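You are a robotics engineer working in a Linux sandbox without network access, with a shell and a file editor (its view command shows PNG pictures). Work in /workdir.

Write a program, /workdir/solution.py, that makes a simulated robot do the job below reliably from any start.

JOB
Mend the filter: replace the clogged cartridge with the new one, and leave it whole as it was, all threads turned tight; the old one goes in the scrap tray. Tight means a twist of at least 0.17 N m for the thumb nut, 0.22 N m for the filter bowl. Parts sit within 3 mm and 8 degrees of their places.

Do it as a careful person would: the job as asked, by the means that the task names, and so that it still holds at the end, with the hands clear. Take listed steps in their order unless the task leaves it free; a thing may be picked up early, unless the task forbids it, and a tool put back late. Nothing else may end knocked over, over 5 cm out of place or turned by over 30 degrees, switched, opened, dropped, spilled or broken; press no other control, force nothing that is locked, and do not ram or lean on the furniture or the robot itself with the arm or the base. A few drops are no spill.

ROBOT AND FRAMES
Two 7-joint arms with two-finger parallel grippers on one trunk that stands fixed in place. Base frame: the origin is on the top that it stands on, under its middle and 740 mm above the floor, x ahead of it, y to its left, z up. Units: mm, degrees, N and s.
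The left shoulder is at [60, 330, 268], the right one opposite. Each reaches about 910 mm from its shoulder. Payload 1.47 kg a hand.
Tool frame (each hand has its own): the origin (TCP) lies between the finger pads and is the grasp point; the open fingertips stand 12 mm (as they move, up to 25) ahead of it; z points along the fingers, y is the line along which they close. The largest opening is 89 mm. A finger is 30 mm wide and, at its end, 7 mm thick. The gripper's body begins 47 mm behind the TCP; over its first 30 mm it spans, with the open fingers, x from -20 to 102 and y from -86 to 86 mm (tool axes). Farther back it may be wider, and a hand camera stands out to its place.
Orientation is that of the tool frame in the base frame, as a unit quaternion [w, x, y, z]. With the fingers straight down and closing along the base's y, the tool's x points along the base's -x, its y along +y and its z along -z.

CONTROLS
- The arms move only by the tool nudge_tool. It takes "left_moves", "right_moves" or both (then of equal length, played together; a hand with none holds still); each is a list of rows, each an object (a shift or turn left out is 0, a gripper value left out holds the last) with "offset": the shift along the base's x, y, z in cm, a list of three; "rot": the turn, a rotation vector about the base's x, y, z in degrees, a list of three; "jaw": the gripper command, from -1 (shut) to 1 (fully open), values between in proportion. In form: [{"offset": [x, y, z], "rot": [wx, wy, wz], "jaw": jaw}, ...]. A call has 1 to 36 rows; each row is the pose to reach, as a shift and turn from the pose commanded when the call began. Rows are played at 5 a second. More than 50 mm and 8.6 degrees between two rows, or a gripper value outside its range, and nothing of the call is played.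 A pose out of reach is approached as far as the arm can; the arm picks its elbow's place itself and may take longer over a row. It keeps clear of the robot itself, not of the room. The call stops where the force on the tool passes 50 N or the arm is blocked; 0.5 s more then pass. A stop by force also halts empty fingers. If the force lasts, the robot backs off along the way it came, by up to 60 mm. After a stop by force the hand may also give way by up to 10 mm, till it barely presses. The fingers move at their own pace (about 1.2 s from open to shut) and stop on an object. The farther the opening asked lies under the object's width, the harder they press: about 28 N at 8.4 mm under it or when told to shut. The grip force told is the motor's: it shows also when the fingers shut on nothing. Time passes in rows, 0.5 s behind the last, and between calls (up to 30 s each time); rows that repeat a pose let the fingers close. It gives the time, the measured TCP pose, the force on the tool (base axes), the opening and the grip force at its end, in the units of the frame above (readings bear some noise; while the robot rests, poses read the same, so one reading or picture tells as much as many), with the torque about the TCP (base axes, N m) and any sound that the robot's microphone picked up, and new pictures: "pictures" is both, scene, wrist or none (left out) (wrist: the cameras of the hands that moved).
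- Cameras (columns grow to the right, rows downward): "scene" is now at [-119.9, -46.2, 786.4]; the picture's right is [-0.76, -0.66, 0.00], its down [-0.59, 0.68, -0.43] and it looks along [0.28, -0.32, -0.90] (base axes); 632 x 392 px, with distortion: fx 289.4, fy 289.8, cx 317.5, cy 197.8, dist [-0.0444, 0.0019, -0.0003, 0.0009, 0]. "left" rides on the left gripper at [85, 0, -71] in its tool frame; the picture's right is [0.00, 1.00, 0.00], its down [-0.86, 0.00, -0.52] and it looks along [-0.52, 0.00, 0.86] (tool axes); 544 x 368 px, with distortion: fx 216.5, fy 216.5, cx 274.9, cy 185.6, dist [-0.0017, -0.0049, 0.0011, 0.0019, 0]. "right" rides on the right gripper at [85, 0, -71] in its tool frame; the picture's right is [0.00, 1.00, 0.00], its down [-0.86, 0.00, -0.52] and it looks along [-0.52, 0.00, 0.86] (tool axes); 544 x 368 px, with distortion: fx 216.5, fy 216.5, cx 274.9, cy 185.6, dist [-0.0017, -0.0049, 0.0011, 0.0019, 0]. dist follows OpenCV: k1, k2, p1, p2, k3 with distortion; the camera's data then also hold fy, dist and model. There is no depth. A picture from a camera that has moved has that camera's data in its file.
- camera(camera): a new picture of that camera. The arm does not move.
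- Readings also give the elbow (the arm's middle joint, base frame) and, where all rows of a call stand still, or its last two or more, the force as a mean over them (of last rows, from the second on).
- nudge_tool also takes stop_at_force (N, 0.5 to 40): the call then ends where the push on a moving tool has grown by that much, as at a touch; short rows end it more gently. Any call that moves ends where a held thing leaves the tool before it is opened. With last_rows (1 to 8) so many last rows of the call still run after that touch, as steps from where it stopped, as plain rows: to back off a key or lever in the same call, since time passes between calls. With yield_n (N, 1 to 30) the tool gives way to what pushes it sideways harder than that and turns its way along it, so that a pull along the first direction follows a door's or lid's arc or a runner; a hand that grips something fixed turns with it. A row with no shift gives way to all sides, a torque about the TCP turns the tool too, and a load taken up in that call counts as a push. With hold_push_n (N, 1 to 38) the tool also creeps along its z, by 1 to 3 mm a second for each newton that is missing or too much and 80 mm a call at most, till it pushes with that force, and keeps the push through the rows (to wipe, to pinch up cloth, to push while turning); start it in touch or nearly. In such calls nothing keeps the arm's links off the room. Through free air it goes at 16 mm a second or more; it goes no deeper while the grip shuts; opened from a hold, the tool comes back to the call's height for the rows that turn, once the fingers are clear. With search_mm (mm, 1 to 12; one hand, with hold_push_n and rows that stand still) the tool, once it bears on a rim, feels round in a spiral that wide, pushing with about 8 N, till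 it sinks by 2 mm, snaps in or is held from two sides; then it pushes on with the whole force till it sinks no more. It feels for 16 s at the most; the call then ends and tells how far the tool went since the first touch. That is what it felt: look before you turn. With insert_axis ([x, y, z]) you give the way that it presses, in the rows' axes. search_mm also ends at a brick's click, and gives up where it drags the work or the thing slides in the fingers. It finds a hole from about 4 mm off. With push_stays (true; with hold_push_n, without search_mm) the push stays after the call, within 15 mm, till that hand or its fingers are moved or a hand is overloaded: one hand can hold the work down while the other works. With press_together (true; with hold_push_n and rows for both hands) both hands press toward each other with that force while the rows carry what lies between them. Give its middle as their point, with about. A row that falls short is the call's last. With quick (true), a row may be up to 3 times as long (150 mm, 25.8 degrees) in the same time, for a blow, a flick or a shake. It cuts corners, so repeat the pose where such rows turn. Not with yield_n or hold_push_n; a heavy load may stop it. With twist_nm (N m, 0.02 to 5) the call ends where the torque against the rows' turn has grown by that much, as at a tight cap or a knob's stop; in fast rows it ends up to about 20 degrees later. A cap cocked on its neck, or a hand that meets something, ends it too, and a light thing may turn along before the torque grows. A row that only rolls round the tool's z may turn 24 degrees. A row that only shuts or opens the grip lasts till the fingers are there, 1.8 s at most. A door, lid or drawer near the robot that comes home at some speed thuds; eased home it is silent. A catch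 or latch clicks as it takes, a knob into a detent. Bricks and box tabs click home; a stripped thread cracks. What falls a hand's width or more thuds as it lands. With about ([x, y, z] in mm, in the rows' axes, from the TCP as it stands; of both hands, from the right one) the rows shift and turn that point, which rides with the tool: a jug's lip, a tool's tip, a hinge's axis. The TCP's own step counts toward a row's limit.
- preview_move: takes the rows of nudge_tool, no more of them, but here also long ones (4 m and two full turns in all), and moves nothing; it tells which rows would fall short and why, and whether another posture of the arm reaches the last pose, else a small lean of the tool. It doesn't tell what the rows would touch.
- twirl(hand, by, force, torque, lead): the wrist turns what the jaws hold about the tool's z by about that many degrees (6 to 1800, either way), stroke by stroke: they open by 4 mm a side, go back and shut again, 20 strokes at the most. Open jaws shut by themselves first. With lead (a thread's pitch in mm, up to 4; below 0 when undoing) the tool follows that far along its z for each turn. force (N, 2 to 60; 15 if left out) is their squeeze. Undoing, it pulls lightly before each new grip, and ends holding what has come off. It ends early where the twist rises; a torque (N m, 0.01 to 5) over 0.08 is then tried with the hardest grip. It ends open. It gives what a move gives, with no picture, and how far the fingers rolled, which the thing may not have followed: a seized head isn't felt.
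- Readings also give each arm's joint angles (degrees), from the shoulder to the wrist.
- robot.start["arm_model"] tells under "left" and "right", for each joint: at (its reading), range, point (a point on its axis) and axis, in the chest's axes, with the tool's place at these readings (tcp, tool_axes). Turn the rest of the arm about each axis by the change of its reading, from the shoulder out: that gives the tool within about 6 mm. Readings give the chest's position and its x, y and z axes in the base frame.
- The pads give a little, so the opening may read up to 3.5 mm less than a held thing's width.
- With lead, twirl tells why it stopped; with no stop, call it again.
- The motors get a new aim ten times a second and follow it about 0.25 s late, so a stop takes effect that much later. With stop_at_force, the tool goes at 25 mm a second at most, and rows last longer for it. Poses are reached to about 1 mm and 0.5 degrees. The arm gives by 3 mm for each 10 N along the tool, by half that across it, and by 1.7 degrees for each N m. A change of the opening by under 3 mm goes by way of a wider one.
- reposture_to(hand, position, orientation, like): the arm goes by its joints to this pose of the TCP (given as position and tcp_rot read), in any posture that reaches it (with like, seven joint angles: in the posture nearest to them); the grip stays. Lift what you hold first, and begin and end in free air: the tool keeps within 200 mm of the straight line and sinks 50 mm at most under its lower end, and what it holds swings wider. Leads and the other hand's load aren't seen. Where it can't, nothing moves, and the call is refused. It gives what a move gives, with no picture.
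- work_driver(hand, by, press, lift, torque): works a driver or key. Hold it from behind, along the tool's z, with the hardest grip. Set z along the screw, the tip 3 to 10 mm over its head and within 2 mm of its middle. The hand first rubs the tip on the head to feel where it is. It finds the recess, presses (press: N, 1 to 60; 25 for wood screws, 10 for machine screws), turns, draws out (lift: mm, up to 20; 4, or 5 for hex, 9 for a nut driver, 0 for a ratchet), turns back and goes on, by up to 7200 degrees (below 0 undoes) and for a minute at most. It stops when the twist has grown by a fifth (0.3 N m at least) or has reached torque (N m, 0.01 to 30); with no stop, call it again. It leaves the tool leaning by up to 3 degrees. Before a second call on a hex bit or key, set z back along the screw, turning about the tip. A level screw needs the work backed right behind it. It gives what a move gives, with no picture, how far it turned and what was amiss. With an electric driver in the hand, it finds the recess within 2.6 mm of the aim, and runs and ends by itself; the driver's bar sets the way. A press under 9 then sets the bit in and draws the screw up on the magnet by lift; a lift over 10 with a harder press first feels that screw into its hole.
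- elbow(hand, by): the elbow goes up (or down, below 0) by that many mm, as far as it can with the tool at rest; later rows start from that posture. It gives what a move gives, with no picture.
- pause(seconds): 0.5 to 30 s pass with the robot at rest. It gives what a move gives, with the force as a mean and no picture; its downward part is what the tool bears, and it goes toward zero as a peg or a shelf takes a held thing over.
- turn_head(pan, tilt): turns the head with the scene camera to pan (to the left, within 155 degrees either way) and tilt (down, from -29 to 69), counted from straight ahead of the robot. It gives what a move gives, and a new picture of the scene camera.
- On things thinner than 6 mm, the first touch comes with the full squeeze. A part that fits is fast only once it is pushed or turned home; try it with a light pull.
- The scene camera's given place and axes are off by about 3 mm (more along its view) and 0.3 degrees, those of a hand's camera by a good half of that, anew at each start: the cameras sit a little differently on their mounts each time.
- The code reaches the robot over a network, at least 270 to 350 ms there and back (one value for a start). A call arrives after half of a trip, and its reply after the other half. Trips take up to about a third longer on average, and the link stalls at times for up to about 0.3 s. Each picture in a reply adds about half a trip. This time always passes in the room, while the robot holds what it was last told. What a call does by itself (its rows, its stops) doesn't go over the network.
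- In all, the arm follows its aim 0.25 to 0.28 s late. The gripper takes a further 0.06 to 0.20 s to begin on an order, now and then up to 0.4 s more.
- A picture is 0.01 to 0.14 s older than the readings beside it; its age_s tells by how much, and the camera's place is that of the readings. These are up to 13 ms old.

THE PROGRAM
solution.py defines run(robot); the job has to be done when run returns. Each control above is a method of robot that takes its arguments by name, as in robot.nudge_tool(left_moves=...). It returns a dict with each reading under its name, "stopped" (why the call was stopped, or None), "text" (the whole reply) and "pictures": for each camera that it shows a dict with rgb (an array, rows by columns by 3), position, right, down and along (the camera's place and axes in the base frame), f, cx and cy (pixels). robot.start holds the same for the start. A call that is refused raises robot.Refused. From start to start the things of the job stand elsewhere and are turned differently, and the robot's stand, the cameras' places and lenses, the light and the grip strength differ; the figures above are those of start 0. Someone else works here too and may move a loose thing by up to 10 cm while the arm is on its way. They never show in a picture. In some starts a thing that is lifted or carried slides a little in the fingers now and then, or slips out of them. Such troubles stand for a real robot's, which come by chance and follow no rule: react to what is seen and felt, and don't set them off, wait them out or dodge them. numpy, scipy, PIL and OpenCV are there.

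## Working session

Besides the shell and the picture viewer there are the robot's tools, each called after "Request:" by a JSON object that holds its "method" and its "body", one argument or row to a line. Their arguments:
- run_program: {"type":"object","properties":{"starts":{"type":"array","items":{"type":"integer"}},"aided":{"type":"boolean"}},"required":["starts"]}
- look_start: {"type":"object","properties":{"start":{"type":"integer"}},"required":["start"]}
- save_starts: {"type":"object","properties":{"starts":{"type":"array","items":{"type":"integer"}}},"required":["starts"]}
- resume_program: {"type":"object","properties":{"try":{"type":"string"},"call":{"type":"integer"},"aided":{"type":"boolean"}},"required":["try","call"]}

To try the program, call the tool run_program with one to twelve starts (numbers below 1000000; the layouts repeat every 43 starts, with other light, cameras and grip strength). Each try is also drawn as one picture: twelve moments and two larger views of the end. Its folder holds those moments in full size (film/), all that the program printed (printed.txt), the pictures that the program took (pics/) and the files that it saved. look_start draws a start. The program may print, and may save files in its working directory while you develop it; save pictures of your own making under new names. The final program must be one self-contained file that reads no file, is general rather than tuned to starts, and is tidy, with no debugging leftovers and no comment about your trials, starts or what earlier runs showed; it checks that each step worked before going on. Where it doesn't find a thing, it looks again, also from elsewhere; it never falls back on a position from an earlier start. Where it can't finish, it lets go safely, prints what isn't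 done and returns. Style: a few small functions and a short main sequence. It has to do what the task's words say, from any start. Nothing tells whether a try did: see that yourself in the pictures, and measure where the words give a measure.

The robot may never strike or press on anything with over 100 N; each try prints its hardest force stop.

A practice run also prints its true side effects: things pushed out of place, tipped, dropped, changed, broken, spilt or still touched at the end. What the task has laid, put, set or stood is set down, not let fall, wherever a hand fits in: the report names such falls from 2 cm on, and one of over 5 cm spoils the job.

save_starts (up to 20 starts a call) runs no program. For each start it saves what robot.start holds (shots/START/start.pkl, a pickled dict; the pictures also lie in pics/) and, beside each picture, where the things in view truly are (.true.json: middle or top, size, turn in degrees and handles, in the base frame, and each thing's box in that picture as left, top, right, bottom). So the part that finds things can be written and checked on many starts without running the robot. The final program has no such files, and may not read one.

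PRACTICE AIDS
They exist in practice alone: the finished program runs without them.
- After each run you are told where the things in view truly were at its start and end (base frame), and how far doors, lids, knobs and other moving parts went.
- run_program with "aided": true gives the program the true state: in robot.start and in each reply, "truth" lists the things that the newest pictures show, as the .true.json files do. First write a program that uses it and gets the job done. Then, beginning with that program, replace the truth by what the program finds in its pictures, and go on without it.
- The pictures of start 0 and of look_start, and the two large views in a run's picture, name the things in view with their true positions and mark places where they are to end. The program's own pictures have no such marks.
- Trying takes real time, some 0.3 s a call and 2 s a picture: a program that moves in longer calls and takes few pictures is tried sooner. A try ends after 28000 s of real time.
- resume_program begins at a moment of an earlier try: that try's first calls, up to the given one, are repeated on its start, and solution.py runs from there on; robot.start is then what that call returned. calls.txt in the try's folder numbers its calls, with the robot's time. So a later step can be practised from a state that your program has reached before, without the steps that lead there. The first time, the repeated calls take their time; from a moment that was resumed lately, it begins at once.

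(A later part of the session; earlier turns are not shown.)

```bash
cd /workdir; cat src/5_job.py
```

```text
# ---------------------------------------------------------------- knowing where things are
RISE = 135  # the hand and what it holds travel this high, over everything that is loose
TABLE = lattice(np.arange(-350, 651, 10), np.arange(-750, 751, 10))
LYING = turn("z", np.arange(0, 360, 30)) @ turn("y", 90)
LOOKOUTS = [[(360, -400, 0), (360, -130, 0)], [(220, -60, 90), (200, -560, -90), (-100, -180, 180)]]  # x, y, yaw


class Scene:
    """The newest readings, both arms, and the pose of each thing that is on the table or in the filter."""

    def __init__(self, robot):
        self.readings = dict(robot.start)
        self.arms = {hand: Arm(robot, hand, self) for hand in OTHER}
        self.things, self.obstacles, self.lost = {}, {}, {}
        self.floor = 285  # nothing on the table is higher
        self.free = None  # for each point of TABLE, how far the table is bare around it
        self.worker = None  # the arm that works on the filter

    axis = property(lambda self: self.place(FILTER))

    def place(self, thing):
        return self.things[thing.name][0]

    def put(self, thing, place, R=LEVEL):
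        self.things[thing.name] = place, R
        self.obstacles[thing.name] = moved(thing.balls, place, R)

    def put_in_filter(self, part):
        self.put(part, self.axis + UP * part.seat)

    def in_filter(self, part):
        return part.name in self.things and self.place(part)[2] > 40

    def forget(self, thing):
        self.things.pop(thing.name, None)
        self.obstacles.pop(thing.name, None)

    def lose(self, thing, arm):
        """Note that the thing has to be looked for, first of all near this hand."""
        self.forget(thing)
        self.lost[thing.name] = thing, arm, arm.position * [1, 1, 0]

    def view(self, arm):
        view, own = View(arm.call("camera", camera=arm.name)["pictures"][arm.name]), arm.balls()
        return view.past(own, 3).past(np.vstack([own[:LINK_END[0]], FEET, MAST_BALLS, arm.other.balls()]), 12)

    def with_parts(self, thing):
        """The thing's name, and for the filter also the names of the parts in it."""
        return [thing.name] + [part.name for part in PARTS if thing is FILTER and self.in_filter(part)]

    def past_things(self, views, but=()):
        """The views without what the things (but those named) cover."""
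        covers = np.vstack([NO_BALLS, *(balls for name, balls in self.obstacles.items() if name not in but)])
        return [view.past(covers, 8) for view in views]


def look_around(scene, first=()):
    """Take pictures from ever more stands (arm, position, yaws); after each round give all pictures so far."""
    rounds = [[(arm, np.array([x, y, 450]) * MIRROR[hand], [yaw * MIRROR[hand][1]])
               for hand, arm in scene.arms.items() for x, y, yaw in stands] for stands in LOOKOUTS]
    views = []
    for stands in [first] + rounds:
        for arm, p, yaws in stands:
            plan = arm.plan([(p, downward(yaw)) for yaw in yaws], opening=OPEN)
            if plan.clear > 10:
                arm.grip(OPEN)
                arm.hover(plan)
                views.append(scene.view(arm))
        if views:
            yield views


def table_points(scene):
    """The points of TABLE on which something may stand."""
    bare = TABLE[scene.free > 30]
    within = ((TABLE >= bare.min(axis=0) - 40) & (TABLE <= bare.max(axis=0) + 40)).all(axis=1)
    return TABLE[within & (gaps(np.c_[TABLE, 0 * scene.free][:, None], FEET) > 10)]


def map_table(scene, views):
    """Note where the table is bare, and where the leaflet stands."""
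    green = np.max([view.sample("green", TABLE)[0] for view in views], axis=0).reshape(101, 151) > 0.7
    green = cv2.morphologyEx(np.uint8(green), cv2.MORPH_OPEN, np.ones((3, 3)))
    scene.free = 10 * cv2.distanceTransform(np.pad(green, 1), cv2.DIST_L2, 5)[1:-1, 1:-1].ravel()
    points = table_points(scene)
    score, place, R = fit(views, CARD.looks, points[(points % 30 == 0).all(axis=1)],
                          turn("z", np.r_[45:136:15, 225:316:15]), 30, 15)
    score, place, R = LOG.seen(CARD, score, place, R)
    if score > CARD.likeness:
        scene.put(CARD, place, R)


def fit_lying(views, part, middles, rotations, step):
    """Like `fit`, for a part that lies with its middle over one of these places."""
    return fit(views, part.body, middles * [1, 1, 0] + UP * part.width / 2, rotations, step, 30, UP * part.height / 2)


def find(scene, views, thing, may_lie=False):
    """Note where on the table the pictures show the thing; tell whether they do."""
    points, views = table_points(scene), scene.past_things(views, scene.with_parts(thing))
    fits = [fit(views, thing.looks, points + shift, [LEVEL], 5) for shift in lattice((0, 5), (0, 5))]
    if may_lie:
        off_plate = (abs(points - scene.axis) > BASE_PLATE).any(axis=1)
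        fits.append(fit_lying(views, thing, points[off_plate], LYING, 10))
    score, place, R = LOG.seen(thing, *max(fits, key=lambda found: found[0]), [f[0] for f in fits[3:]])
    if score > thing.likeness:
        scene.put(thing, place, R)
    return score > thing.likeness


def search(scene, thing, arm, near):
    """Look for a lost thing, first from three sides close by."""
    first = [(arm, near + UP * 260, range(yaw, yaw + 120, 30)) for yaw in (0, 120, 240)]
    if not any(find(scene, views, thing, isinstance(thing, Part)) for views in look_around(scene, first)):
        raise Trouble(f"the {thing.name} is nowhere to be seen")
    del scene.lost[thing.name]


def look_at(scene, arm, thing):
    """Note where the thing is now; tell how far that is from where it was believed to be."""
    before, R = scene.things[thing.name]
    views = scene.past_things([scene.view(arm)], scene.with_parts(thing))
    around = 5 * lattice(range(-24, 25), range(-24, 25))
    if R[2, 2] > 0.5:
        score, place, R = fit(views, thing.looks, before + around, [R], 5)
    else:
        score, place, R = fit_lying(views, thing, before + R[:, 2] * thing.height / 2 + around, [R], 5)
    score, place, R = LOG.seen(thing, score, place, R)
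    if score < thing.likeness:
        scene.lose(thing, arm)
        raise Trouble(f"the {thing.name} is not where it was")
    scene.put(thing, place, R)
    return np.linalg.norm(place - before)


# ---------------------------------------------------------------- picking and setting down
def grasps(part, place, R=LEVEL, tilts=(0,)):
    """Tool poses that hold the part near its top, with the fingers closing on a level line."""
    tools = [R @ downward(yaw) @ turn("y", tilt) for yaw in range(0, 360, 20) for tilt in tilts]
    tips = place + R[:, 2] * (part.height - part.reach)
    return [(tips - tip_length(part.width) * tool[:, 2], tool) for tool in tools
            if abs(tool[2, 1]) < 0.1 and tool[2, 2] < 0]


def grasp_plan(scene, arm, part, forearm):
    """A plan for this arm to take the part from straight above; else for either arm to take it aslant."""
    place, R = scene.things[part.name]
    if R[2, 2] > 0.5:
        for sweep in (45, 0):
            plan = arm.plan(grasps(part, place), RISE, sweep, part.width + 20, [part.name], forearm)
            if plan.clear > 6:
                return plan
        poses = grasps(part, place, R, [tilt for tilt in (-40, -20, 0, 20, 40) if abs(tilt) <= part.lean])
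    else:
        tilts = [tilt for tilt in (-45, 45, 58, 70, 85) if tilt <= max(part.lean, 58)]
        poses = grasps(part, place, R, tilts)
        if part is not BOWL:  # the others are alike at both ends
            poses += grasps(part, place + R[:, 2] * part.height, R @ turn("y", 180), tilts)
    return best_of(each.plan(poses, RISE, 0, part.width + 20, [part.name]) for each in scene.arms.values())


def shut_on(scene, arm, part):
    arm.grip(0)
    if not arm.grips(part):
        scene.lose(part, arm)
        raise Trouble(f"the fingers missed the {part.name}")


def take_hold(scene, arm, part):
    """Note that the hand holds the part."""
    place, R = scene.things[part.name]
    arm.held, arm.load = part, moved(moved(part.balls, place - arm.position, R), STILL, arm.rotation.T)
    across, _, along = R[:, 2] @ arm.rotation
    arm.tilt = np.degrees(np.arctan(-across / along))
    scene.forget(part)


def let_go(arm):
    arm.grip(arm.held.width + 16)
    arm.held, arm.load = None, NO_BALLS


def pick(scene, part, plan):
    """Lift the part if it is where it is believed to be; tell whether it was. Two crossed grips centre it."""
    arm, (believed, believed_R) = plan.arm, scene.things[part.name]
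    arm.grip(part.width + 20)
    arm.hover(plan)
    if look_at(scene, arm, part) > 12:
        return False
    place, R = scene.things[part.name]
    p, R = place + R @ believed_R.T @ (plan.p - believed), R @ believed_R.T @ plan.R
    arm.move(p + UP * RISE, R)
    arm.move(p + UP * 8, R, step=5, stop_at_force=4)
    if arm.slide(p, R, step=2, stop_at_force=4):
        p = arm.position + UP * 2
        arm.move(p)
    if plan.sweep:
        arm.roll(-45)
        shut_on(scene, arm, part)
        arm.roll(90, opening=part.width + 14)
        arm.move(p, downward(arm.yaw))
    shut_on(scene, arm, part)
    take_hold(scene, arm, part)
    arm.move(p + UP * RISE, step=10)
    LOG.peek(arm)
    return True


def free_spot(scene, arm, taker, forearm):
    """A plan to stand the held part on the table, away from its edges and from all else, where `taker` can get it."""
    part, spots, free = arm.held, TABLE[scene.free >= 40], scene.free[scene.free >= 40]
    tall = np.vstack([MAST_BALLS, *scene.obstacles.values(), *(each.balls(PARK)[:6] for each in scene.arms.values())])
    tall = tall[tall[:, 2] < 400]
    room = (np.linalg.norm(spots[:, None, :2] - tall[:, :2], axis=2) - tall[:, 3]).min(axis=1)
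    merit = np.minimum(free, 80) + 2 * np.minimum(room, 110) - 0.1 * np.linalg.norm(spots - scene.axis, axis=1)
    for user in {arm, taker}:
        merit -= 2 * (abs(user.span(spots) - EASY_SPAN) - 170).clip(0)
    merit[(room < part.width / 2 + 20) | (spots[:, 0] < WORK_X[0] + 60) | (spots[:, 0] > WORK_X[1] - 60)] = -np.inf
    best = (-np.inf, None, None)
    for _ in range(12):
        if best[0] > 20 or merit.max() == -np.inf:
            break
        spot = spots[merit.argmax()]
        plan = arm.plan(grasps(part, spot, tilts=[np.clip(arm.tilt, -part.lean, part.lean)]), RISE, 0, part.width + 16)
        retake = taker.plan(grasps(part, spot), RISE, 45, part.width + 20, forearm=forearm)
        best = max(best, (min(plan.worth + abs(arm.tilt) / 3, retake.worth), plan, spot), key=lambda entry: entry[0])
        merit[np.linalg.norm(spots - spot, axis=1) < 45] = -np.inf
    if best[1] is None:
        raise Trouble(f"there is no free spot for the {part.name}")
    LOG.say('spot', part.name, best[2], round(best[0]), round(best[1].clear), _)
    return best[1:]


def stand(scene, arm, p, R, place):
    """Bring the held part down from above till it stands, let go, rise and look at it."""
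    part = arm.held
    arm.move(p + UP * RISE, R, step=10)
    touched = arm.slide(p + UP * 16, step=4, stop_at_force=3) or arm.slide(p - UP * 12, step=0.9, stop_at_force=3)
    arm.check_hold()
    if not touched or arm.position[2] > p[2] + part.reach + 3:
        raise Trouble(f"the {part.name} did not come to stand")
    LOG.peek(arm)
    let_go(arm)
    scene.put(part, place)
    arm.move(p + UP * RISE)
    look_at(scene, arm, part)


def set_aside(scene, arm, taker, forearm=0):
    """Stand the held part on a spot of the table that a fresh picture shows to be bare."""
    for _ in range(4):
        plan, spot = free_spot(scene, arm, taker, forearm)
        around = np.linalg.norm(TABLE - spot, axis=1) < 50
        before, scene.free[around] = scene.free[around], 0
        arm.hover(plan)
        view, = scene.past_things([scene.view(arm)], [part.name for part in PARTS])
        green, seen = view.sample("green", spot[None], rings([8, 20, 32], [0]))
        LOG.say('bare', round(green.sum(), 1), seen.sum())
        if green.sum() >= 0.7 * seen.sum():
            break
    stand(scene, arm, plan.p, plan.R, spot)
    scene.free[around] = before


def fetch(scene, arm, part, forearm=0):
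    """Get the part into this hand, upright and held from straight above; if need be by way of a better spot."""
    for attempt in range(6):
        if scene.in_filter(part):
            holder = scene.worker
            take_off(scene, part)
        else:
            plan = grasp_plan(scene, arm, part, forearm)
            LOG.say('fetch', part.name, plan.arm.name, round(plan.clear, 1), plan.sweep, plan.q)
            holder = plan.arm
            if not pick(scene, part, plan):
                continue
        if holder is arm and abs(arm.tilt) < 5 and (abs(arm.joints[4] - forearm) < 100 or attempt > 1):
            return
        set_aside(scene, holder, arm, forearm)
    raise Trouble(f"the {part.name} could not be picked up")


# ---------------------------------------------------------------- work on the filter
def over_filter(scene, part):
    """Bring the working hand over the filter, where it has the most room to turn the part."""
    arm, poses = scene.worker, grasps(part, scene.axis + UP * part.seat)
    plans = [arm.plan(poses, part.over - part.seat - part.hold, sweep, part.width + 14, scene.with_parts(FILTER))
             for sweep in ((75, 60, 45, 30) if part.pitch else (0,))]
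    LOG.say('over', part.name, arm.name, [round(float(p.clear), 1) for p in plans])
    plan = max(plans, key=lambda plan: min(plan.clear, 2) + 0.1 * plan.sweep)
    arm.hover(plan)
    return plan


def to_axis(scene, plan, z, side=0, **options):
    """Move the hand onto the filter's axis, rolled by `side` from the middle of its sweep, or as far as it goes."""
    arm, yaw = plan.arm, yaw_of(plan.R) + side
    if abs(wrapped(yaw - arm.yaw)) > 3:
        arm.roll(wrapped(yaw - arm.yaw))
    short = wrapped(yaw - arm.yaw)
    if abs(short) > 3:
        arm.roll(-10 * np.sign(short))
    arm.move(scene.axis + UP * z, downward(arm.yaw), **options)


def held_fast(arm):
    """Pull lightly: does a thread hold the part?"""
    return bool(arm.slide(arm.position + UP * 9, step=2, stop_at_force=8))


def unscrew(scene, part, plan):
    """Undo the part in strokes till it comes up with the hand."""
    arm, stroke, turns = plan.arm, 2 * plan.sweep, 0
    for _ in range(int((part.turns + 3) * 360 / stroke)):
        to_axis(scene, plan, part.seat + part.hold + part.pitch * min(turns, part.turns), -plan.sweep)
        shut_on(scene, arm, part)
        before = arm.yaw
        by = wrapped(yaw_of(plan.R) + plan.sweep - before)
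        stopped = arm.roll(by, part.pitch * by / 360 + 0.5)
        if stopped:
            raise Trouble(f"the {part.name} does not turn ({stopped})")
        turns += wrapped(arm.yaw - before) / 360
        if not held_fast(arm):
            return
        arm.roll(wrapped(before - arm.yaw), opening=part.width + 14)
    raise Trouble(f"the {part.name} does not come off")


def take_off(scene, part):
    """Take the part off the filter and lift it clear of the rod."""
    arm = scene.worker
    arm.grip(part.width + 14)
    plan = over_filter(scene, part)
    to_axis(scene, plan, part.over)
    to_axis(scene, plan, part.seat + part.hold, step=5, stop_at_force=5)
    if part.pitch:
        unscrew(scene, part, plan)
    else:
        shut_on(scene, arm, part)
    scene.put(part, arm.position - UP * part.hold)
    take_hold(scene, arm, part)
    arm.move(scene.axis + UP * part.over, step=5, stop_at_force=15)
    LOG.peek(arm)


def lower_onto(scene, part, plan):
    """Lower the held part onto its seat, or onto the start of its thread, feeling for the way where it bears early."""
    arm, z = plan.arm, part.seat + part.pitch * part.turns + part.hold
    to_axis(scene, plan, part.over, plan.sweep, step=10)
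    LOG.peek(arm)
    for _ in range(4):
        aim = arm.position * [1, 1, 0] + UP * z
        if arm.position[2] < z + 35 or not arm.slide(aim + UP * 18, step=4, stop_at_force=3):
            arm.slide(aim - UP * 8, step=1, stop_at_force=3)
        arm.check_hold()
        LOG.peek(arm)
        before = arm.position[2]
        if before > z + 1.5:
            arm.nudge([(STILL, STILL, None)] * 4, hold_push_n=8, search_mm=6)
            arm.check_hold()
            LOG.peek(arm)
        if arm.position[2] < z + 1.5 or before - 1 < arm.position[2] < z + 5:
            return
    raise Trouble(f"the {part.name} does not go onto the filter")


def start_thread(scene, part, plan):
    """Turn the held part about the filter's axis under a light push; its thread must then hold it."""
    arm = plan.arm
    arm.roll(-2 * plan.sweep, rate=8, hold_push_n=4, twist_nm=0.15,
             about=((scene.axis - arm.position) * [1, 1, 0]).tolist())
    LOG.peek(arm)
    if not held_fast(arm):
        raise Trouble(f"the thread of the {part.name} did not take")


def tighten(scene, part, plan):
    """Screw the part down in strokes, then turn it slowly till the twist is there."""
    arm, stroke, turns = plan.arm, 2 * plan.sweep, part.turns

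    def turned_up_to(twist, by, pitch, rate):
        arm.grip(part.width + 14)
        to_axis(scene, plan, part.seat + part.hold + part.pitch * max(turns, 0), plan.sweep)
        shut_on(scene, arm, part)
        return "torque" in (arm.roll(-by, -pitch * by / 360, rate, twist_nm=twist) or "")

    for _ in range(int((part.turns + 3) * 360 / stroke)):
        turns -= stroke / 360
        if turned_up_to(0.09, stroke, part.pitch, 18) and any(turned_up_to(twist, 60, 0, 2) for twist in part.twists):
            LOG.peek(arm)
            return arm.grip(part.width + 14)
    raise Trouble(f"the {part.name} does not get tight")


def check_seat(scene, part, plan):
    """Feel with the fingertips, on both sides of the rod, whether the part's top is where it belongs."""
    arm, opening = plan.arm, 12
    z = part.seat + part.height + tip_length(opening)
    to_axis(scene, plan, ROD + 53, step=5, stop_at_force=8)
    arm.grip(opening)
    arm.slide(scene.axis + UP * (z - 8), step=1.5, stop_at_force=3)
    off = arm.position[2] - z
    LOG.say('top', part.name, round(off, 1))
    to_axis(scene, plan, ROD + 53)
    if abs(off) > 2.5:
        raise Trouble(f"the {part.name} sits {off:.0f} mm off its seat")


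# ---------------------------------------------------------------- the steps of the job
def survey(scene, _):
    """Find the filter, the tray and the new cartridge, and choose the arm that reaches the filter with more ease."""
    for views in look_around(scene):
        map_table(scene, views)
        if all([find(scene, views, thing) for thing in (FILTER, TRAY, NEW)]):
            break
    else:
        raise Trouble("the filter, the tray and the new cartridge are not all in sight")
    for part in (OLD, PLATE, NUT, BOWL):
        scene.put_in_filter(part)
    scene.floor = RISE
    scene.worker = min(scene.arms.values(), key=lambda arm: abs(arm.span(scene.axis) - EASY_SPAN))


def feel_axis(scene, part):
    """Fingers that shut on the bowl draw the hand onto the filter's axis, along the line on which they close."""
    arm = scene.worker
    arm.grip(part.width + 24)
    plan = over_filter(scene, part)
    to_axis(scene, plan, 225, step=5, stop_at_force=5)
    look_at(scene, arm, FILTER)
    to_axis(scene, plan, 210)
    to_axis(scene, plan, part.seat + part.hold, step=5, stop_at_force=5)
    for side in (1, -1, 1, -1):
        to_axis(scene, plan, part.seat + part.hold, side * min(plan.sweep, 45))
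        arm.grip(0)
        if not arm.grips(part):
            raise Trouble(f"the fingers do not find the {part.name}")
        across = arm.rotation[:, 1] * [1, 1, 0]
        scene.put(FILTER, scene.axis + across * ((arm.position - scene.axis) @ across))
        LOG.say('axis', scene.axis)
        arm.grip(part.width + 14)
    to_axis(scene, plan, part.over)


def remove(scene, part):
    """Take the part off the filter and stand it on the table."""
    if scene.in_filter(part):
        take_off(scene, part)
        set_aside(scene, scene.worker, scene.worker)


def tray_plan(scene, arm, part):
    """A plan to stand the part in the tray, as near its middle as the hand has room."""
    plans = [arm.plan(grasps(part, scene.place(TRAY) + shift), RISE, 0, part.width + 16, [TRAY.name, part.name])
             for shift in lattice((-18, 0, 18), (-32, 0, 32), [4])[::2]]
    return max(plans, key=lambda plan: plan.worth + 10 * (plan is plans[2]))


def scrap(scene, part):
    """Stand the part in the tray."""
    plan = max((tray_plan(scene, arm, part) for arm in scene.arms.values()),
               key=lambda plan: plan.worth + 15 * (plan.arm is scene.worker))
    if plan.q is None:
        raise Trouble("the tray is out of reach")
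    arm = plan.arm
    fetch(scene, arm, part, plan.q[4])
    for _ in range(3):
        plan, believed = tray_plan(scene, arm, part), scene.place(TRAY)
        arm.hover(plan)
        if look_at(scene, arm, TRAY) < 15:
            p = plan.p + scene.place(TRAY) - believed
            return stand(scene, arm, p, plan.R, p - UP * part.hold)
    raise Trouble("the tray is not where it was")


def put_on(scene, part):
    """Put the part in its place in the filter, and turn it tight if it has a thread."""
    fetch(scene, scene.worker, part)
    plan = over_filter(scene, part)
    lower_onto(scene, part, plan)
    if part.pitch:
        start_thread(scene, part, plan)
    let_go(scene.worker)
    scene.put_in_filter(part)
    if part.pitch:
        tighten(scene, part, plan)
    check_seat(scene, part, plan)
    LOG.peek(scene.worker)


def retreat(scene, arm):
    """Get the hand up into free air, empty. A part that has slipped out over the rod is felt for there first."""
    part, top = arm.held, arm.position * [1, 1, 0] + UP * (arm.held.over if arm.held else ROD + 48)
    on_axis = part and np.linalg.norm((top - scene.axis)[:2]) < 20
    if part and arm.grips(part):
        stuck = arm.position[2] < top[2] and arm.slide(top, step=5, stop_at_force=12)
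        if arm.grips(part) and not (stuck and on_axis):
            return set_aside(scene, arm, scene.worker)
    if part:
        let_go(arm)
        if on_axis:
            scene.put_in_filter(part)
        else:
            scene.lose(part, arm)
    elif arm.read("grip_force") > 5:
        arm.grip(arm.opening + 14)
    if arm.position[2] < top[2]:
        arm.slide(top, step=5, stop_at_force=12)


def insist(scene, step, part):
    """Do a step; after a trouble free the hands, look for what is lost and try again. Tell whether it was done."""
    for attempt in range(6):
        try:
            if attempt:
                for arm in scene.arms.values():
                    retreat(scene, arm)
                for lost in list(scene.lost.values()):
                    search(scene, *lost)
            step(scene, part)
            return True
        except Trouble as trouble:
            LOG.note_trouble(f"Trouble: {trouble}.")
            LOG.say('TROUBLE', trouble)
    return False


def withdraw(scene, _):
    """Leave both hands empty and well clear of the table."""
    for arm in scene.arms.values():
        retreat(scene, arm)
    for arm in sorted(scene.arms.values(), key=lambda arm: arm.position[2]):
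        arm.park()


STEPS = [(survey, FILTER), (feel_axis, BOWL), (remove, BOWL), (remove, NUT), (remove, PLATE), (scrap, OLD),
         (put_on, NEW), (put_on, PLATE), (put_on, NUT), (put_on, BOWL)]


def run(robot):
    scene, undone = Scene(robot), []
    for step, thing in STEPS:
        blocked = any(name != OLD.name or scene.in_filter(OLD) for _, name in undone)
        if blocked or not insist(scene, step, thing):
            undone.append((step.__name__.replace("_", " "), thing.name))
            scene.lost.clear()
    insist(scene, withdraw, None)
    print("Not done: " + "; ".join(map(": ".join, undone)) if undone else "The filter is mended.")
```

```bash
cd /workdir; cat src/1_body.py src/2_arm.py
```

```text
import copy
import itertools
from collections import namedtuple
from dataclasses import dataclass

import cv2
import numpy as np
from scipy.spatial.transform import Rotation

# ---------------------------------------------------------------- the robot's body
# The right arm is described; the left one is its mirror image. Units: mm and degrees.
MIRROR = {"left": np.array([1.0, -1, 1]), "right": np.ones(3)}
OTHER = {"left": "right", "right": "left"}
SHOULDER = np.array([60.0, -330, 268])
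LINKS = [((0, 0, 0), 0), ((0, 0, 0), -90), ((0, -293, 0), 90), ((52.5, 0, 0), 90),
         ((77.5, -342.5, 0), 90), ((0, 0, 0), 90), ((76, 97, 0), -90)]  # offset, twist
TOOL = 150.0
JOINT_MIN = np.array([-170, -111, -170, 5, -170, -90, -170])
JOINT_MAX = np.array([170, 113, 170, 176, 170, 173, 170])
# Capsules (end, end, radius) in the frame of each link.
SHAPES = [
    [((0, 0, -260), (0, 0, 0), 49), ((0, 0, 0), (0, 65, 0), 52)],
    [((0, 0, 65), (0, -115, 65), 50), ((0, -125, 0), (0, -220, 0), 47)],
    [((0, 0, -80), (52, 0, 0), 47), ((52, 0, 0), (52, -65, 0), 48)],
    [((0, 0, 65), (70, -100, 50), 46), ((77, -110, 0), (77, -210, 0), 46)],
    [((0, 0, -140), (0, 65, -70), 35), ((0, 65, -70), (0, 60, 0), 39)],
    [((0, 0, 0), (76, 0, 0), 47), ((76, 0, 0), (76, 90, 0), 44)],
    [((0, 0, 10), (0, 0, 45), 44), ((0, -25, 68), (0, 25, 68), 38), ((60, 0, 58), (86, 0, 76), 22),
     ((-35, 0, 50), (-38, 0, 62), 27)]]
MAST = [((0, 0, 0), (0, 0, 30), 50), ((45, 0, 80), (-75, 0, 85), 32),
        ((0, 0, 90), (-140, 0, 620), 24), ((-140, 0, 620), (-140, 0, 740), 24),
        ((-135, -40, 790), (-135, 40, 790), 55)]


def balls_of(capsules):
    """Rows (x, y, z, radius) of balls that fill the capsules."""
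    return np.array([[*c, r] for a, b, r in capsules
                     for c in np.linspace(a, b, 2 + int(np.linalg.norm(np.subtract(a, b)) / r / 1.2))])


LINK_BALLS = [balls_of(shape) for shape in SHAPES]
LINK_END = np.cumsum([len(b) for b in LINK_BALLS])
MAST_BALLS = balls_of(MAST)
FEET = np.array([[60, -330, 0, 60], [60, 330, 0, 60], [0, 0, 0, 50]])


def turn(axis, degrees):
    """Rotation matrices about the x, y or z axis."""
    vector = np.multiply.outer(np.radians(degrees), np.eye(3)["xyz".index(axis)])
    return Rotation.from_rotvec(vector).as_matrix()


def downward(yaw):
    """The tool straight down, its camera on the side that `yaw` points to."""
    return turn("z", yaw) @ turn("x", 180)


def yaw_of(R):
    return np.degrees(np.arctan2(R[1, 0], R[0, 0]))


def wrapped(degrees):
    return (degrees + 180) % 360 - 180


def mirrored(hand, p, R):
    m = MIRROR[hand]
    return p * m, R * m[:, None] * m


def link_frames(Q):
    Q = np.atleast_2d(Q) * [1, 1, 1, -1, 1, 1, 1] + [0, 0, 0, 180, 0, 0, 0]
    p, R = np.tile(SHOULDER, (len(Q), 1)), np.tile(np.eye(3), (len(Q), 1, 1))
    for (offset, twist), q in zip(LINKS, Q.T):
        p, R = p + R @ offset, R @ turn("x", twist) @ turn("z", q)
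        yield p, R


def tool_poses(hand, Q):
    *_, (p, R) = link_frames(Q)
    return mirrored(hand, p + TOOL * R[:, :, 2], R)


def tip_length(opening):
    """How far the fingertips stand ahead of the TCP."""
    return np.sqrt(55 ** 2 - (opening / 2 - 9) ** 2) - 30


def finger_balls(opening):
    """The fingers as balls in the tool frame."""
    y, z = opening / 2, tip_length(opening)
    return np.array([[x, side * (y + out), z - back, r] for side in (-1, 1)
                     for x, out, back, r in ((-8, 4, 8, 9), (8, 4, 8, 9), (0, 8, 30, 16), (0, 20, 58, 22),
                                             (0, 32 - y / 4, 80, 22))])


def arm_balls(hand, Q, on_tool):
    """The arm and the balls that ride on its tool: an array of postures by balls by (x, y, z, radius)."""
    parts = LINK_BALLS[:6] + [np.vstack([LINK_BALLS[6], on_tool + [0, 0, TOOL, 0]])]
    centres = np.concatenate([p[:, None] + b[:, :3] @ R.transpose(0, 2, 1)
                              for (p, R), b in zip(link_frames(Q), parts)], axis=1)
    radii = np.broadcast_to(np.vstack(parts)[:, 3:], centres.shape[:2] + (1,))
    return np.concatenate([centres * MIRROR[hand], radii], axis=2)


def postures(hand, p, R, rolls):
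    """Joint angles that reach the pose: an array of 4 branches by angles of the last joint by 7, NaN where none does."""
    p, R = mirrored(hand, np.asarray(p, float), R)
    R6 = R @ turn("z", -rolls) @ turn("x", 90)
    wrist = p - TOOL * R[:, 2] - R6 @ LINKS[6][0] - SHOULDER
    span = np.linalg.norm(wrist, axis=1)
    upper, fore = np.hypot(293, 52.5), np.hypot(342.5, 77.5)
    with np.errstate(invalid="ignore", divide="ignore"):
        bend = np.arccos((span ** 2 - upper ** 2 - fore ** 2) / (2 * upper * fore))
        bend += np.arctan2(52.5, 293) + np.arctan2(77.5, 342.5)
        lean = np.arctan2(52.5 - 77.5 * np.cos(bend) + 342.5 * np.sin(bend),
                          293 + 77.5 * np.sin(bend) + 342.5 * np.cos(bend))
        u = wrist / span[:, None]
        along = np.sum(u * R6[:, :, 2], axis=1)
        e1 = (R6[:, :, 2] - along[:, None] * u) / np.sqrt(1 - along ** 2)[:, None]
        swivel = np.arccos(-along / np.sqrt(1 - along ** 2) / np.tan(bend - lean))
    fits = np.isfinite(swivel)
    bend, lean, swivel = (np.degrees(np.nan_to_num(a)) for a in (bend, lean, swivel))
    found = []
    for side in (1, -1):
        R3 = np.stack([e1, np.cross(u, e1), u], axis=2) @ turn("z", side * swivel) @ turn("y", -lean)
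        V = (R3 @ turn("x", 90) @ turn("z", 180 - bend) @ turn("x", 90)).transpose(0, 2, 1) @ R6
        for s in (1, -1):
            q = np.degrees([np.arctan2(s * R3[:, 1, 2], s * R3[:, 0, 2]), s * np.arccos(R3[:, 2, 2].clip(-1, 1)),
                            np.arctan2(s * R3[:, 2, 1], -s * R3[:, 2, 0]), np.radians(bend),
                            np.arctan2(V[:, 0, 2], -V[:, 1, 2]), np.arctan2(V[:, 2, 0], V[:, 2, 1]),
                            np.radians(rolls)]).T
            q[~fits | (q < JOINT_MIN).any(axis=1) | (q > JOINT_MAX).any(axis=1)] = np.nan
            found.append(q)
    return np.array(found)


def gaps(balls, others):
    """For each posture, the least gap between its balls and the other balls."""
    a, b = balls[..., :3], others[..., :3]
    square = (a * a).sum(-1)[..., :, None] + (b * b).sum(-1)[..., None, :] - 2 * a @ np.swapaxes(b, -1, -2)
    return (np.sqrt(square.clip(0)) - balls[..., 3:] - others[..., None, :, 3]).min(axis=(-1, -2))


# ---------------------------------------------------------------- moving
UP = np.array([0.0, 0, 1])
STILL = np.zeros(3)
OPEN = 89.0
PARK = np.array([120.0, -40, 0, 35, 0, -50, 0])  # stretched upward, leaning away from the work
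WORK_X = (-200, 600)  # the arms stay between these, clear of a wall behind or ahead
EASY_SPAN = 480  # how far from its shoulder a hand moves most freely
OWN_MARGIN = 25  # the robot refuses to come nearer than about this to itself
STRIDE = np.array([40, 30, 60, 40, 60, 60, 120])  # the longest step of each joint in one call
NO_BALLS = np.zeros((0, 4))

# A way for an arm to come down from posture q to the pose (p, R), and to roll there by `sweep` either way.
Plan = namedtuple("Plan", "worth clear arm q p R sweep")


class Trouble(Exception):
    """A step did not work."""


def best_of(plans):
    return max(plans, key=lambda plan: plan.worth)


def moved(balls, p, R):
    return np.c_[balls[:, :3] @ R.T + p, balls[:, 3]]


class Arm:
    """One arm. `scene` holds the newest readings and the obstacles, and is shared by both arms."""

    def __init__(self, robot, name, scene):
        self.robot, self.name, self.scene = robot, name, scene
        self.held, self.load = None, NO_BALLS  # the part in the hand, and its balls in the tool frame
        self.tilt = 0  # the angle from that part's axis to the tool's
        self.random = np.random.default_rng(0)

    def call(self, control, **arguments):
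        try:
            reply = getattr(self.robot, control)(**arguments)
        except self.robot.Refused as refusal:
            raise Trouble(f"{control} was refused: {refusal}") from refusal
        self.scene.readings.update(reply)
        return reply

    def read(self, what):
        return np.array(self.scene.readings[f"{self.name}_{what}"], float)

    position = property(lambda self: self.read("position"))
    joints = property(lambda self: self.read("joint angles"))
    opening = property(lambda self: float(self.read("gripper_width")))
    rotation = property(lambda self: Rotation.from_quat(np.roll(self.read("tcp_rot"), -1)).as_matrix())
    yaw = property(lambda self: yaw_of(self.rotation))
    other = property(lambda self: self.scene.arms[OTHER[self.name]])

    def span(self, places):
        return np.linalg.norm((places - SHOULDER * MIRROR[self.name])[..., :2], axis=-1)

    def balls(self, q=None):
        on_tool = np.vstack([finger_balls(self.opening), self.load])
        return arm_balls(self.name, self.joints if q is None else q, on_tool)[0]

    def distance_to(self, q):
        """How far the arm, from the elbow on, is from where it would be in this posture."""
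        return np.linalg.norm((self.balls(q) - self.balls())[LINK_END[1]:], axis=1).max()

    def nudge(self, steps, **options):
        """Play steps of (shift, rotation vector, opening or None); tell why they were stopped, if so."""
        rows = [{"offset": [float(v) / 10 for v in shift], "rot": [float(v) for v in rot],
                 **({} if opening is None else {"jaw": float(np.clip(2 * opening / OPEN - 1, -1, 1))})}
                for shift, rot, opening in steps]
        return self.call("nudge_tool", **{self.name + "_moves": rows}, **options)["stopped"]

    def grip(self, opening):
        self.nudge([(STILL, STILL, opening)] * 2)

    def roll(self, by, lead=0, rate=20, opening=None, **options):
        """Set the opening if one is given, then turn about the vertical while rising by `lead`."""
        first = [] if opening is None else [(STILL, STILL, opening)]
        shares = np.linspace(0, 1, 2 + int(abs(by) / rate))[1:]
        return self.nudge(first + [(UP * lead * f, UP * by * f, None) for f in shares], **options)

    def slide(self, p, R=None, step=20, **options):
        """Go straight to the pose; tell why the move was stopped, if so."""
        shift = p - self.position
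        rot = STILL if R is None else Rotation.from_matrix(R @ self.rotation.T).as_rotvec(degrees=True)
        n = min(34, 1 + int(max(np.linalg.norm(shift) / step, np.linalg.norm(rot) / 8)))
        return self.nudge([(shift * f, rot * f, None) for f in np.minimum(np.arange(1, n + 2) / n, 1)], **options)

    def move(self, p, R=None, **options):
        """Go straight to the pose and make sure of getting there."""
        for _ in range(3):
            stopped = self.slide(p, R, **options)
            miss = np.linalg.norm(p - self.position)
            if stopped or miss < 1.8:
                break
        askew = 0 if R is None else np.degrees(Rotation.from_matrix(R @ self.rotation.T).magnitude())
        if stopped or miss > 3 or askew > 3:
            raise Trouble(f"the {self.name} hand stopped {miss:.0f} mm short ({stopped or 'out of reach'})")

    def clearance(self, Q, other, opening=None, but=(), floor=0):
        """For each posture, the least gap to the robot itself, the things (but those named) and the room."""
        fingers = finger_balls(self.opening if opening is None else opening)
        balls = arm_balls(self.name, Q, np.vstack([fingers, self.load]))
        hand = balls[:, :LINK_END[6] + len(fingers)]
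        rest = np.vstack([MAST_BALLS, other])
        own = np.minimum(gaps(balls[:, LINK_END[3]:], balls[:, :LINK_END[1]]), gaps(hand[:, 5:], rest))
        moving = balls[:, LINK_END[0]:]
        x, z, r = moving[..., 0], moving[..., 2], moving[..., 3]
        index = np.arange(LINK_END[0], balls.shape[1])
        low = z - r - floor * (index >= LINK_END[3]) + 40 * (index >= LINK_END[6])
        room = np.min([low, x - r - WORK_X[0] + 20, WORK_X[1] - x - r + 20], axis=(0, 2))
        things = np.vstack([[0, 0, -999, 0], *(b for name, b in self.scene.obstacles.items() if name not in but)])
        return np.min([own - OWN_MARGIN, room, gaps(moving, things), gaps(balls[:, LINK_END[6]:], rest)], axis=0)

    def plan(self, poses, rise=0, sweep=0, opening=None, but=(), forearm=None):
        """The best way to come down by `rise` to one of the poses, with the other arm parked.

        The forearm is not turned over from the given angle, nor while a part is held, if that can be helped."""
        if forearm is None:
            forearm = self.joints[4] if self.held else 0
        best, other = Plan(-np.inf, -np.inf, self, None, None, None, sweep), self.other.balls(PARK)
        rolls = np.arange(sweep - 160.0, 161 - sweep, 10)
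        sweeps = np.outer(np.linspace(-sweep, sweep, 1 + int(np.ceil(sweep / 13))), np.eye(7)[6])
        for p, R in poses:
            Q = np.array([postures(self.name, p + UP * h, R, rolls).reshape(-1, 7)
                          for h in np.linspace(rise, 0, 1 + int(np.ceil(rise / 55)))])
            Q = Q[:, abs(Q - Q[0]).max(axis=(0, 2)) < 60]
            if not Q.size:
                continue
            rolled = (Q + sweeps[:, None, None]).reshape(-1, 7)
            clear = self.clearance(rolled, other, opening, but).reshape(-1, Q.shape[1]).min(axis=0)
            to_limit = np.minimum(Q - JOINT_MIN, JOINT_MAX - Q).min(axis=(0, 2))
            turned = abs(Q[-1][:, 4] - forearm)
            worth = (np.minimum(clear, 25) + 2 * np.minimum(clear, 5) + 0.1 * np.minimum(clear, 60)
                     + 0.7 * np.minimum(to_limit, 15) - 0.05 * (abs(Q[-1][:, 2]) + turned) - 0.3 * (turned - 70).clip(0)
                     - 0.015 * abs(Q[0] - self.joints).sum(axis=1) - 20 * np.hypot(*R[:2, 2]))
            i = np.argmax(worth)
            if worth[i] > best.worth:
                best = Plan(worth[i], clear[i], self, Q[0, i], p, R, sweep)
        return best

    def raised(self, q, height):
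        """The posture like q with the tool at least that high."""
        (p,), (R,) = tool_poses(self.name, q)
        Q = np.vstack([postures(self.name, [p[0], p[1], max(p[2], height)], R, q[6:])[:, 0], q + 999])
        nearest = Q[np.nanargmin(abs(Q - q).sum(axis=1))]
        return nearest if abs(nearest - q).max() < 90 else q

    def routes(self, goal):
        """Give lists of postures that lead to the goal in straight, clear lines: first the low and plain ones."""
        start, floor, other = self.joints, self.scene.floor, self.other.balls()
        at_ends = self.clearance([start, goal], other, floor=floor)

        def free(a, b):
            Q = np.linspace(a, b, 2 + int(abs(a - b).max() / 2.5))
            near_ends = [gap - 3 + 0.3 * abs(Q - end).max(axis=1) for gap, end in zip(at_ends, (start, goal))]
            return (self.clearance(Q, other, floor=floor) > np.minimum(margin, np.minimum(*near_ends))).all()

        def shortened(path):
            last = next(i for i in range(len(path) - 1, 0, -1) if i == 1 or free(path[0], path[i]))
            return [path[last]] + (shortened(path[last:]) if last < len(path) - 1 else [])

        for margin in (14, 7) if self.held else (35, 20, 10):
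            for height in (0, 200, 260, 330, 420):
                path = [start, self.raised(start, height), self.raised(goal, height), goal]
                if all(map(free, path, path[1:])):
                    yield shortened(path)
            for path in self.detours(start, goal, free):
                yield shortened(path)

    def detours(self, start, goal, free):
        """Grow trees of free steps at random from both postures; give each path by which they meet."""
        trees = [[[start]], [[goal]]]
        for i in range(1200):
            grown, met = trees[i % 2], trees[1 - i % 2]
            aim = start + (goal - start) * self.random.random() + self.random.normal(0, 15 + i / 12, 7)
            branch = min(grown, key=lambda b: np.linalg.norm(b[-1] - aim))
            q = branch[-1] + (aim - branch[-1]) * min(1, 30 / abs(aim - branch[-1]).max())
            q = np.clip(q, JOINT_MIN, JOINT_MAX)
            if free(branch[-1], q):
                grown.append(branch + [q])
                nearest = min(met, key=lambda b: np.linalg.norm(b[-1] - q))
                if free(q, nearest[-1]):
                    path = branch + [q] + nearest[::-1]
                    yield path[::-1] if i % 2 else path

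    def repose(self, q, halvings=2):
        """Go to a near posture. A step that the robot refuses is made in halves, and at last in a straight line."""
        (p,), (R,) = tool_poses(self.name, q)
        try:
            stopped = self.call("reposture_to", hand=self.name, position=p.tolist(), like=q.tolist(),
                                orientation=np.roll(Rotation.from_matrix(R).as_quat(), 1).tolist())["stopped"]
        except Trouble:
            if halvings:
                self.repose((self.joints + q) / 2, halvings - 1)
                return self.repose(q, halvings - 1)
            stopped = self.slide(p, R)
        self.check_hold()
        if stopped:
            raise Trouble(f"the {self.name} arm was stopped on its way ({stopped})")

    def follow(self, q):
        """Go to a posture along a straight line of joint angles, slowly with a part; tell whether the arm kept to it."""
        stride = STRIDE / 2 if self.held else STRIDE
        for stage in np.linspace(self.joints, q, 2 + int((abs(q - self.joints) / stride).max()))[1:]:
            if self.held and abs(stage[5]) > 25:
                (p,), (R,) = tool_poses(self.name, stage)
                self.slide(p, R, step=10)
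                self.check_hold()
            if self.distance_to(stage) > 20:
                self.repose(stage)
            if self.distance_to(stage) > 110:
                return False
        return True

    def travel(self, goal):
        """Go to a posture through free air."""
        for _ in range(5):
            path = next(self.routes(goal), None)
            if not path:
                break
            if all(map(self.follow, path)):
                return
        raise Trouble(f"the {self.name} arm finds no clear way")

    def park(self):
        if abs(self.joints - PARK).max() > 15:
            self.travel(PARK)

    def hover(self, plan):
        """Go to where the plan begins."""
        if plan.clear < -8:
            raise Trouble(f"the {self.name} hand has no room for the next step")
        self.other.park()
        self.travel(plan.q)

    def grips(self, part):
        return abs(self.opening - part.width) < 4

    def check_hold(self):
        if self.held and not self.grips(self.held):
            raise Trouble(f"the {self.held.name} is not in the {self.name} hand")
```

```bash
cd /workdir; cat src/3_see.py src/4_things.py; cat dev/bx.sh; cat dev/ctx.sh
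```

```text
# ---------------------------------------------------------------- seeing
TABLE_COLOUR = np.array([0.83, 1.0, 0.87], np.float32)
DOUBT = 0.15  # so that a place that is hardly in view cannot agree well with anything


def ramp(value, low, high):
    return np.clip((value - low) / (high - low), 0, 1)


def unit(vectors):
    return vectors / np.linalg.norm(vectors, axis=-1, keepdims=True)


def tinges(rgb):
    """How green colours are against magenta, and how blue against red; both are 0 for grey."""
    red, green, blue = np.moveaxis(np.log(rgb), -1, 0)
    return green - (red + blue) / 2, blue - red


def colours_of(rgb):
    """How much each pixel has of each colour, from 0 to 1. The green table sets white balance and brightness."""
    rgb = cv2.GaussianBlur(rgb.astype(np.float32) + 1, (0, 0), 0.7)
    greenish, bluish = tinges(rgb)
    table = (abs(greenish - 0.17) < 0.08) & (abs(bluish + 0.1) < 0.45) & (rgb[..., 1] > 45)
    rgb *= TABLE_COLOUR / np.median(rgb[table | ~table.any()], axis=0)
    greenish, bluish = tinges(rgb)
    hue, chroma, value = cv2.split(cv2.cvtColor(rgb, cv2.COLOR_RGB2HSV))
    lit = ramp(value, 0.2, 0.35)

    def tint(middle, spread, low, high):
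        return ramp(abs((hue - middle + 180) % 360 - 180), spread + 4, spread - 4) * ramp(chroma, low, high) * lit

    green = ramp(abs(greenish - 0.19), 0.12, 0.085) * ramp(abs(bluish - 0.05), 0.4, 0.28) * lit
    yellow = tint(50, 11, 0.5, 0.7)
    return {"green": green, "yellow": yellow, "ground": green + yellow, "red": tint(358, 19, 0.15, 0.35),
            "blue": tint(212, 32, 0.1, 0.28), "brown": tint(31, 11, 0.4, 0.6), "black": ramp(value, 0.55, 0.35),
            "cream": tint(45, 40, 0.02, 0.07) * ramp(chroma, 0.4, 0.3), "grey": (1 - green) * ramp(chroma, 0.35, 0.25) * lit,
            "white": ramp(value, 1.0, 1.3) * (1 - green) * ramp(chroma, 0.25, 0.15)}


class View:
    """A picture of a hand camera."""

    def __init__(self, picture):
        lens = np.array([[picture["f"], 0, picture["cx"]], [0, picture.get("fy", picture["f"]), picture["cy"]], [0, 0, 1]])
        self.colours = colours_of(cv2.undistort(picture["rgb"], lens, np.array(picture.get("dist", [0.0] * 5))))
        self.origin = np.array(picture["position"], float)
        self.matrix = lens @ np.array([picture["right"], picture["down"], picture["along"]])
        self.depth = np.zeros(picture["rgb"].shape[:2], np.float32)  # how far each pixel can see
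        self.depth[3:-3, 3:-3] = 5000

    def past(self, balls, margin):
        """This view without what lies behind these balls, or within the margin of them."""
        rows, columns = self.depth.shape
        u, v = np.meshgrid(np.arange(1.5, columns, 4), np.arange(1.5, rows, 4))
        rays = np.dstack([u, v, np.ones_like(u)]) @ np.linalg.inv(self.matrix).T
        centres, radii = balls[:, :3] - self.origin, balls[:, 3] + margin
        front, square = centres @ self.matrix[2] - radii, (centres ** 2).sum(axis=1)
        along = unit(rays) @ centres.T
        hit = (along > 0) & (square - along ** 2 < radii ** 2) & (square > (1.3 * radii) ** 2)
        nearest = np.where(hit, front, 5000).min(axis=2, initial=5000).astype(np.float32)
        view = copy.copy(self)
        view.depth = np.minimum(self.depth, cv2.resize(nearest, (columns, rows), interpolation=cv2.INTER_NEAREST))
        return view

    def sample(self, colour, places, points=STILL[None]):
        """For the points, put at each of the places: their colour, and whether they are in view."""
        a, b = np.float32((places - self.origin) @ self.matrix.T), np.float32(points @ self.matrix.T)
        u, v, ahead = (a[:, None, i] + b[..., i] for i in range(3))
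        ahead = np.maximum(ahead, 1)
        u, v = u / ahead, v / ahead
        seen = (cv2.remap(self.depth, u, v, cv2.INTER_NEAREST) > ahead) & (ahead > 1)
        return cv2.remap(self.colours[colour], u, v, cv2.INTER_LINEAR) * seen, seen


def rings(radii, heights, count=16):
    """Points on circles about the z axis."""
    return np.array([turn("z", 360 / count * np.arange(count) + 7 * i) @ (r, 0, z)
                     for i, (r, z) in enumerate(itertools.product(radii, heights))]).reshape(-1, 3)


def lattice(xs, ys, zs=(0,)):
    return np.array(list(itertools.product(xs, ys, zs)), float)


def frame(x, y, z):
    """Points round a level rectangle with these half sides."""
    return np.vstack([lattice((-x, x), np.linspace(-y, y, 7), [z]), lattice(np.linspace(-x, x, 9), (-y, y), [z])])


def outline(width, low, high, off):
    """A function that gives points about `off` outside the outline of a cylinder about z, for each line of sight."""
    arc, sides = np.radians(np.arange(10, 180, 20)), np.linspace(low, high, 2 + int((high - low) / 14))
    angle = np.r_[arc, -arc, 0 * sides, 0 * sides + np.pi][:, None]
    z = np.r_[0 * arc + high, 0 * arc + low, sides, sides][:, None]
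    off = off * np.resize([0.4, 1.3, 0.9], z.shape)

    def points(sight):
        side = unit(np.cross(sight + [1e-3, 0, 0], UP))[:, None]
        up = unit(np.cross(side, sight[:, None]))
        rim = np.cos(angle) * side + np.sin(angle) * np.cross(side, UP) * np.where(sight[:, None, 2:] > 0, 1, -1)
        return width / 2 * rim + z * UP + off * (np.cos(angle) * side + np.sin(angle) * up)

    return points


def likeness(views, looks, places, R, pivot):
    """How well the pictures agree with a thing that has its pivot at each of the places."""
    total = 0
    for weight, colour, shape in looks:
        found = seen = 0
        for view in views:
            points = shape((places - view.origin) @ R) if callable(shape) else shape
            values, shown = view.sample(colour, places, (points - pivot) @ R.T)
            found, seen = found + values.mean(axis=1), seen + shown.mean(axis=1)
        total = total + weight * (found + DOUBT * (weight < 0) / 2) / (seen + DOUBT)
    return total


def fit(views, looks, places, rotations, step, swing=0, pivot=STILL, tries=8):
    """The best of the places (`step` apart) and rotations (`swing` apart), refined: (likeness, origin, rotation)."""
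    scores = np.array([likeness(views, looks, places, R, pivot) for R in rotations])
    best = list(zip(*np.unravel_index(scores.argsort(axis=None)[::-1][:tries], scores.shape)))
    if step < 0.7:
        i, j = best[0]
        return scores[i, j], places[j] - rotations[i] @ pivot, rotations[i]
    shifts, turns = step / 2 * lattice(range(-2, 3), range(-2, 3)), turn("z", np.unique([-swing / 2, 0, swing / 2]))
    return max((fit(views, looks, places[j] + shifts, turns @ rotations[i], step / 2, swing / 2, pivot, 1)
                for i, j in best), key=lambda found: found[0])


# ---------------------------------------------------------------- the things
# Each thing's frame has its origin in the middle of its foot. Its looks are a list of (weight, colour, points);
# pictures that agree with them by less than its `likeness` do not show it.
LEVEL = np.eye(3)
ROD = 157  # the height of the filter's rod
BASE_PLATE = (55, 105, 5)  # how far the grey plate under the filter reaches from its axis


@dataclass(frozen=True, eq=False)
class Part:
    name: str
    width: float
    height: float
    seat: float  # the height of its foot in the whole filter
    reach: float  # how far below its top the fingertips go
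    lean: float  # how far a hand that stands it on the table can lean
    likeness: float
    body: list  # its looks from any side
    top: list  # what else shows when it stands
    pitch: float = 0
    turns: float = 0
    twists: tuple = ()  # N m to tighten it with: the aim, then less in case that the fingers slip

    @property
    def looks(self):
        return self.body + self.top

    @property
    def balls(self):
        r = self.width / 2
        return balls_of([(UP * min(r / 2, self.height / 2), UP * max(self.height - r / 2, self.height / 2), 1.1 * r)])

    @property
    def hold(self):
        """The height of the TCP over its foot when it is held from straight above."""
        return self.height - self.reach + tip_length(self.width)

    @property
    def over(self):
        """The height of the TCP at which it clears the filter's rod, even if it has slid down to the fingertips."""
        return ROD + 8 + self.height + tip_length(self.width)


def edge(weight, colour, width, low, high, inside=3):
    """Looks: a colour is there inside a cylinder's outline, and not outside."""
    return [(weight, colour, outline(width, low, high, -inside)), (-weight, colour, outline(width, low, high, 4))]


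def solid(colour, width, height):
    return edge(0.65, colour, width, 0, height) + edge(-0.35, "ground", width, 0, height)


BOWL = Part("filter bowl", width=57, height=118, seat=50, reach=44, lean=85, likeness=0.36,
            body=edge(0.8, "blue", 57, 0, 13, 2) + edge(-0.4, "ground", 55, 13, 118) + [(-0.3, "blue", rings([12], [45]))],
            top=[(0.8, "blue", rings([28], [3, 6, 9])), (-0.8, "blue", rings([16, 38], [5]))],
            pitch=3, turns=3, twists=(0.42, 0.3))
NUT = Part("thumb nut", width=25, height=13, seat=143, reach=11, lean=20, likeness=0.5,
           body=solid("black", 25, 13), top=[(0.1, "black", rings([9], [13]))], pitch=1, turns=6, twists=(0.28, 0.22))
PLATE = Part("seal plate", width=37, height=11, seat=132, reach=9, lean=20, likeness=0.42,
             body=solid("red", 37, 11), top=[(0.1, "red", rings([14], [11]))])
OLD = Part("clogged cartridge", width=40, height=70, seat=62, reach=38, lean=70, likeness=0.33,
           body=solid("brown", 40, 70), top=[])
NEW = Part("new cartridge", width=40, height=70, seat=62, reach=38, lean=70, likeness=0.48, body=solid("grey", 40, 70),
           top=[(0.6, "white", rings([11, 18], [70])), (-0.3, "white", rings([3], [70])), (-0.3, "white", rings([24], [70]))])
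PARTS = BOWL, NUT, PLATE, OLD, NEW

Fixture = namedtuple("Fixture", "name looks likeness balls")
FILTER = Fixture("filter", [(0.6, "blue", rings([27], [36, 44, 52])), (-0.4, "blue", rings([42], [44])),
                            (0.6, "red", rings([15, 17], [135, 142])), (-0.5, "red", rings([27], [137])),
                            (-0.3, "green", rings([20], [20, 80, 110]))], 0.42,
                 balls_of([((0, 0, 15), (0, 0, 45), 33), ((0, -62, 20), (0, 62, 20), 16), ((0, 0, 60), (0, 0, 152), 6)]))
TRAY = Fixture("scrap tray", [(1, "yellow", np.vstack([frame(50, 65, 4), frame(56, 71, 37)])),
                              (-1, "yellow", frame(70, 85, 38))], 0.45,
               np.vstack([np.c_[frame(57, 72, z), np.full(32, 9)] for z in (12, 31)]))
CARD_POINTS = np.vstack([lattice(np.linspace(-190, 190, 11), [y], [z]) for y, z in (
    (-78, 12), (-56, 50), (-34, 88), (-11, 126), (11, 164), (33, 202), (52, 243), (0, 5), (75, 10), (70, 70), (62, 150))])
CARD = Fixture("leaflet", [(0.5, "cream", CARD_POINTS[::2]), (-1, "green", CARD_POINTS[::2]),
                           (0.7, "green", frame(232, 118, 0))], 0.4, np.c_[CARD_POINTS, np.full(len(CARD_POINTS), 30)])
cd /workdir; cat src/1_body.py src/2_arm.py src/3_see.py src/4_things.py src/5_job.py $1 dev/log.py > solution.py; python3 -c "exec(open('solution.py').read())"
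# ctx.sh run pattern nth before
n=$(grep -n "$2" runs/$1/log.txt | sed -n "${3:-1}p" | cut -d: -f1)
sed -n "$((n-${4:-5})),$((n+${5:-0}))p" runs/$1/log.txt | sed "s/hand out of reach, approached as far as the arm can//; s/ (right hand): the force on the tool changed by as much as w//; s/ (left hand): the force on the tool changed by as much as w//; s/'stop_at_force'/saf/; s/slide<move<//; s/  */ /g; s/row [0-9]* (row/row/" | cut -c1-${6:-215}
```

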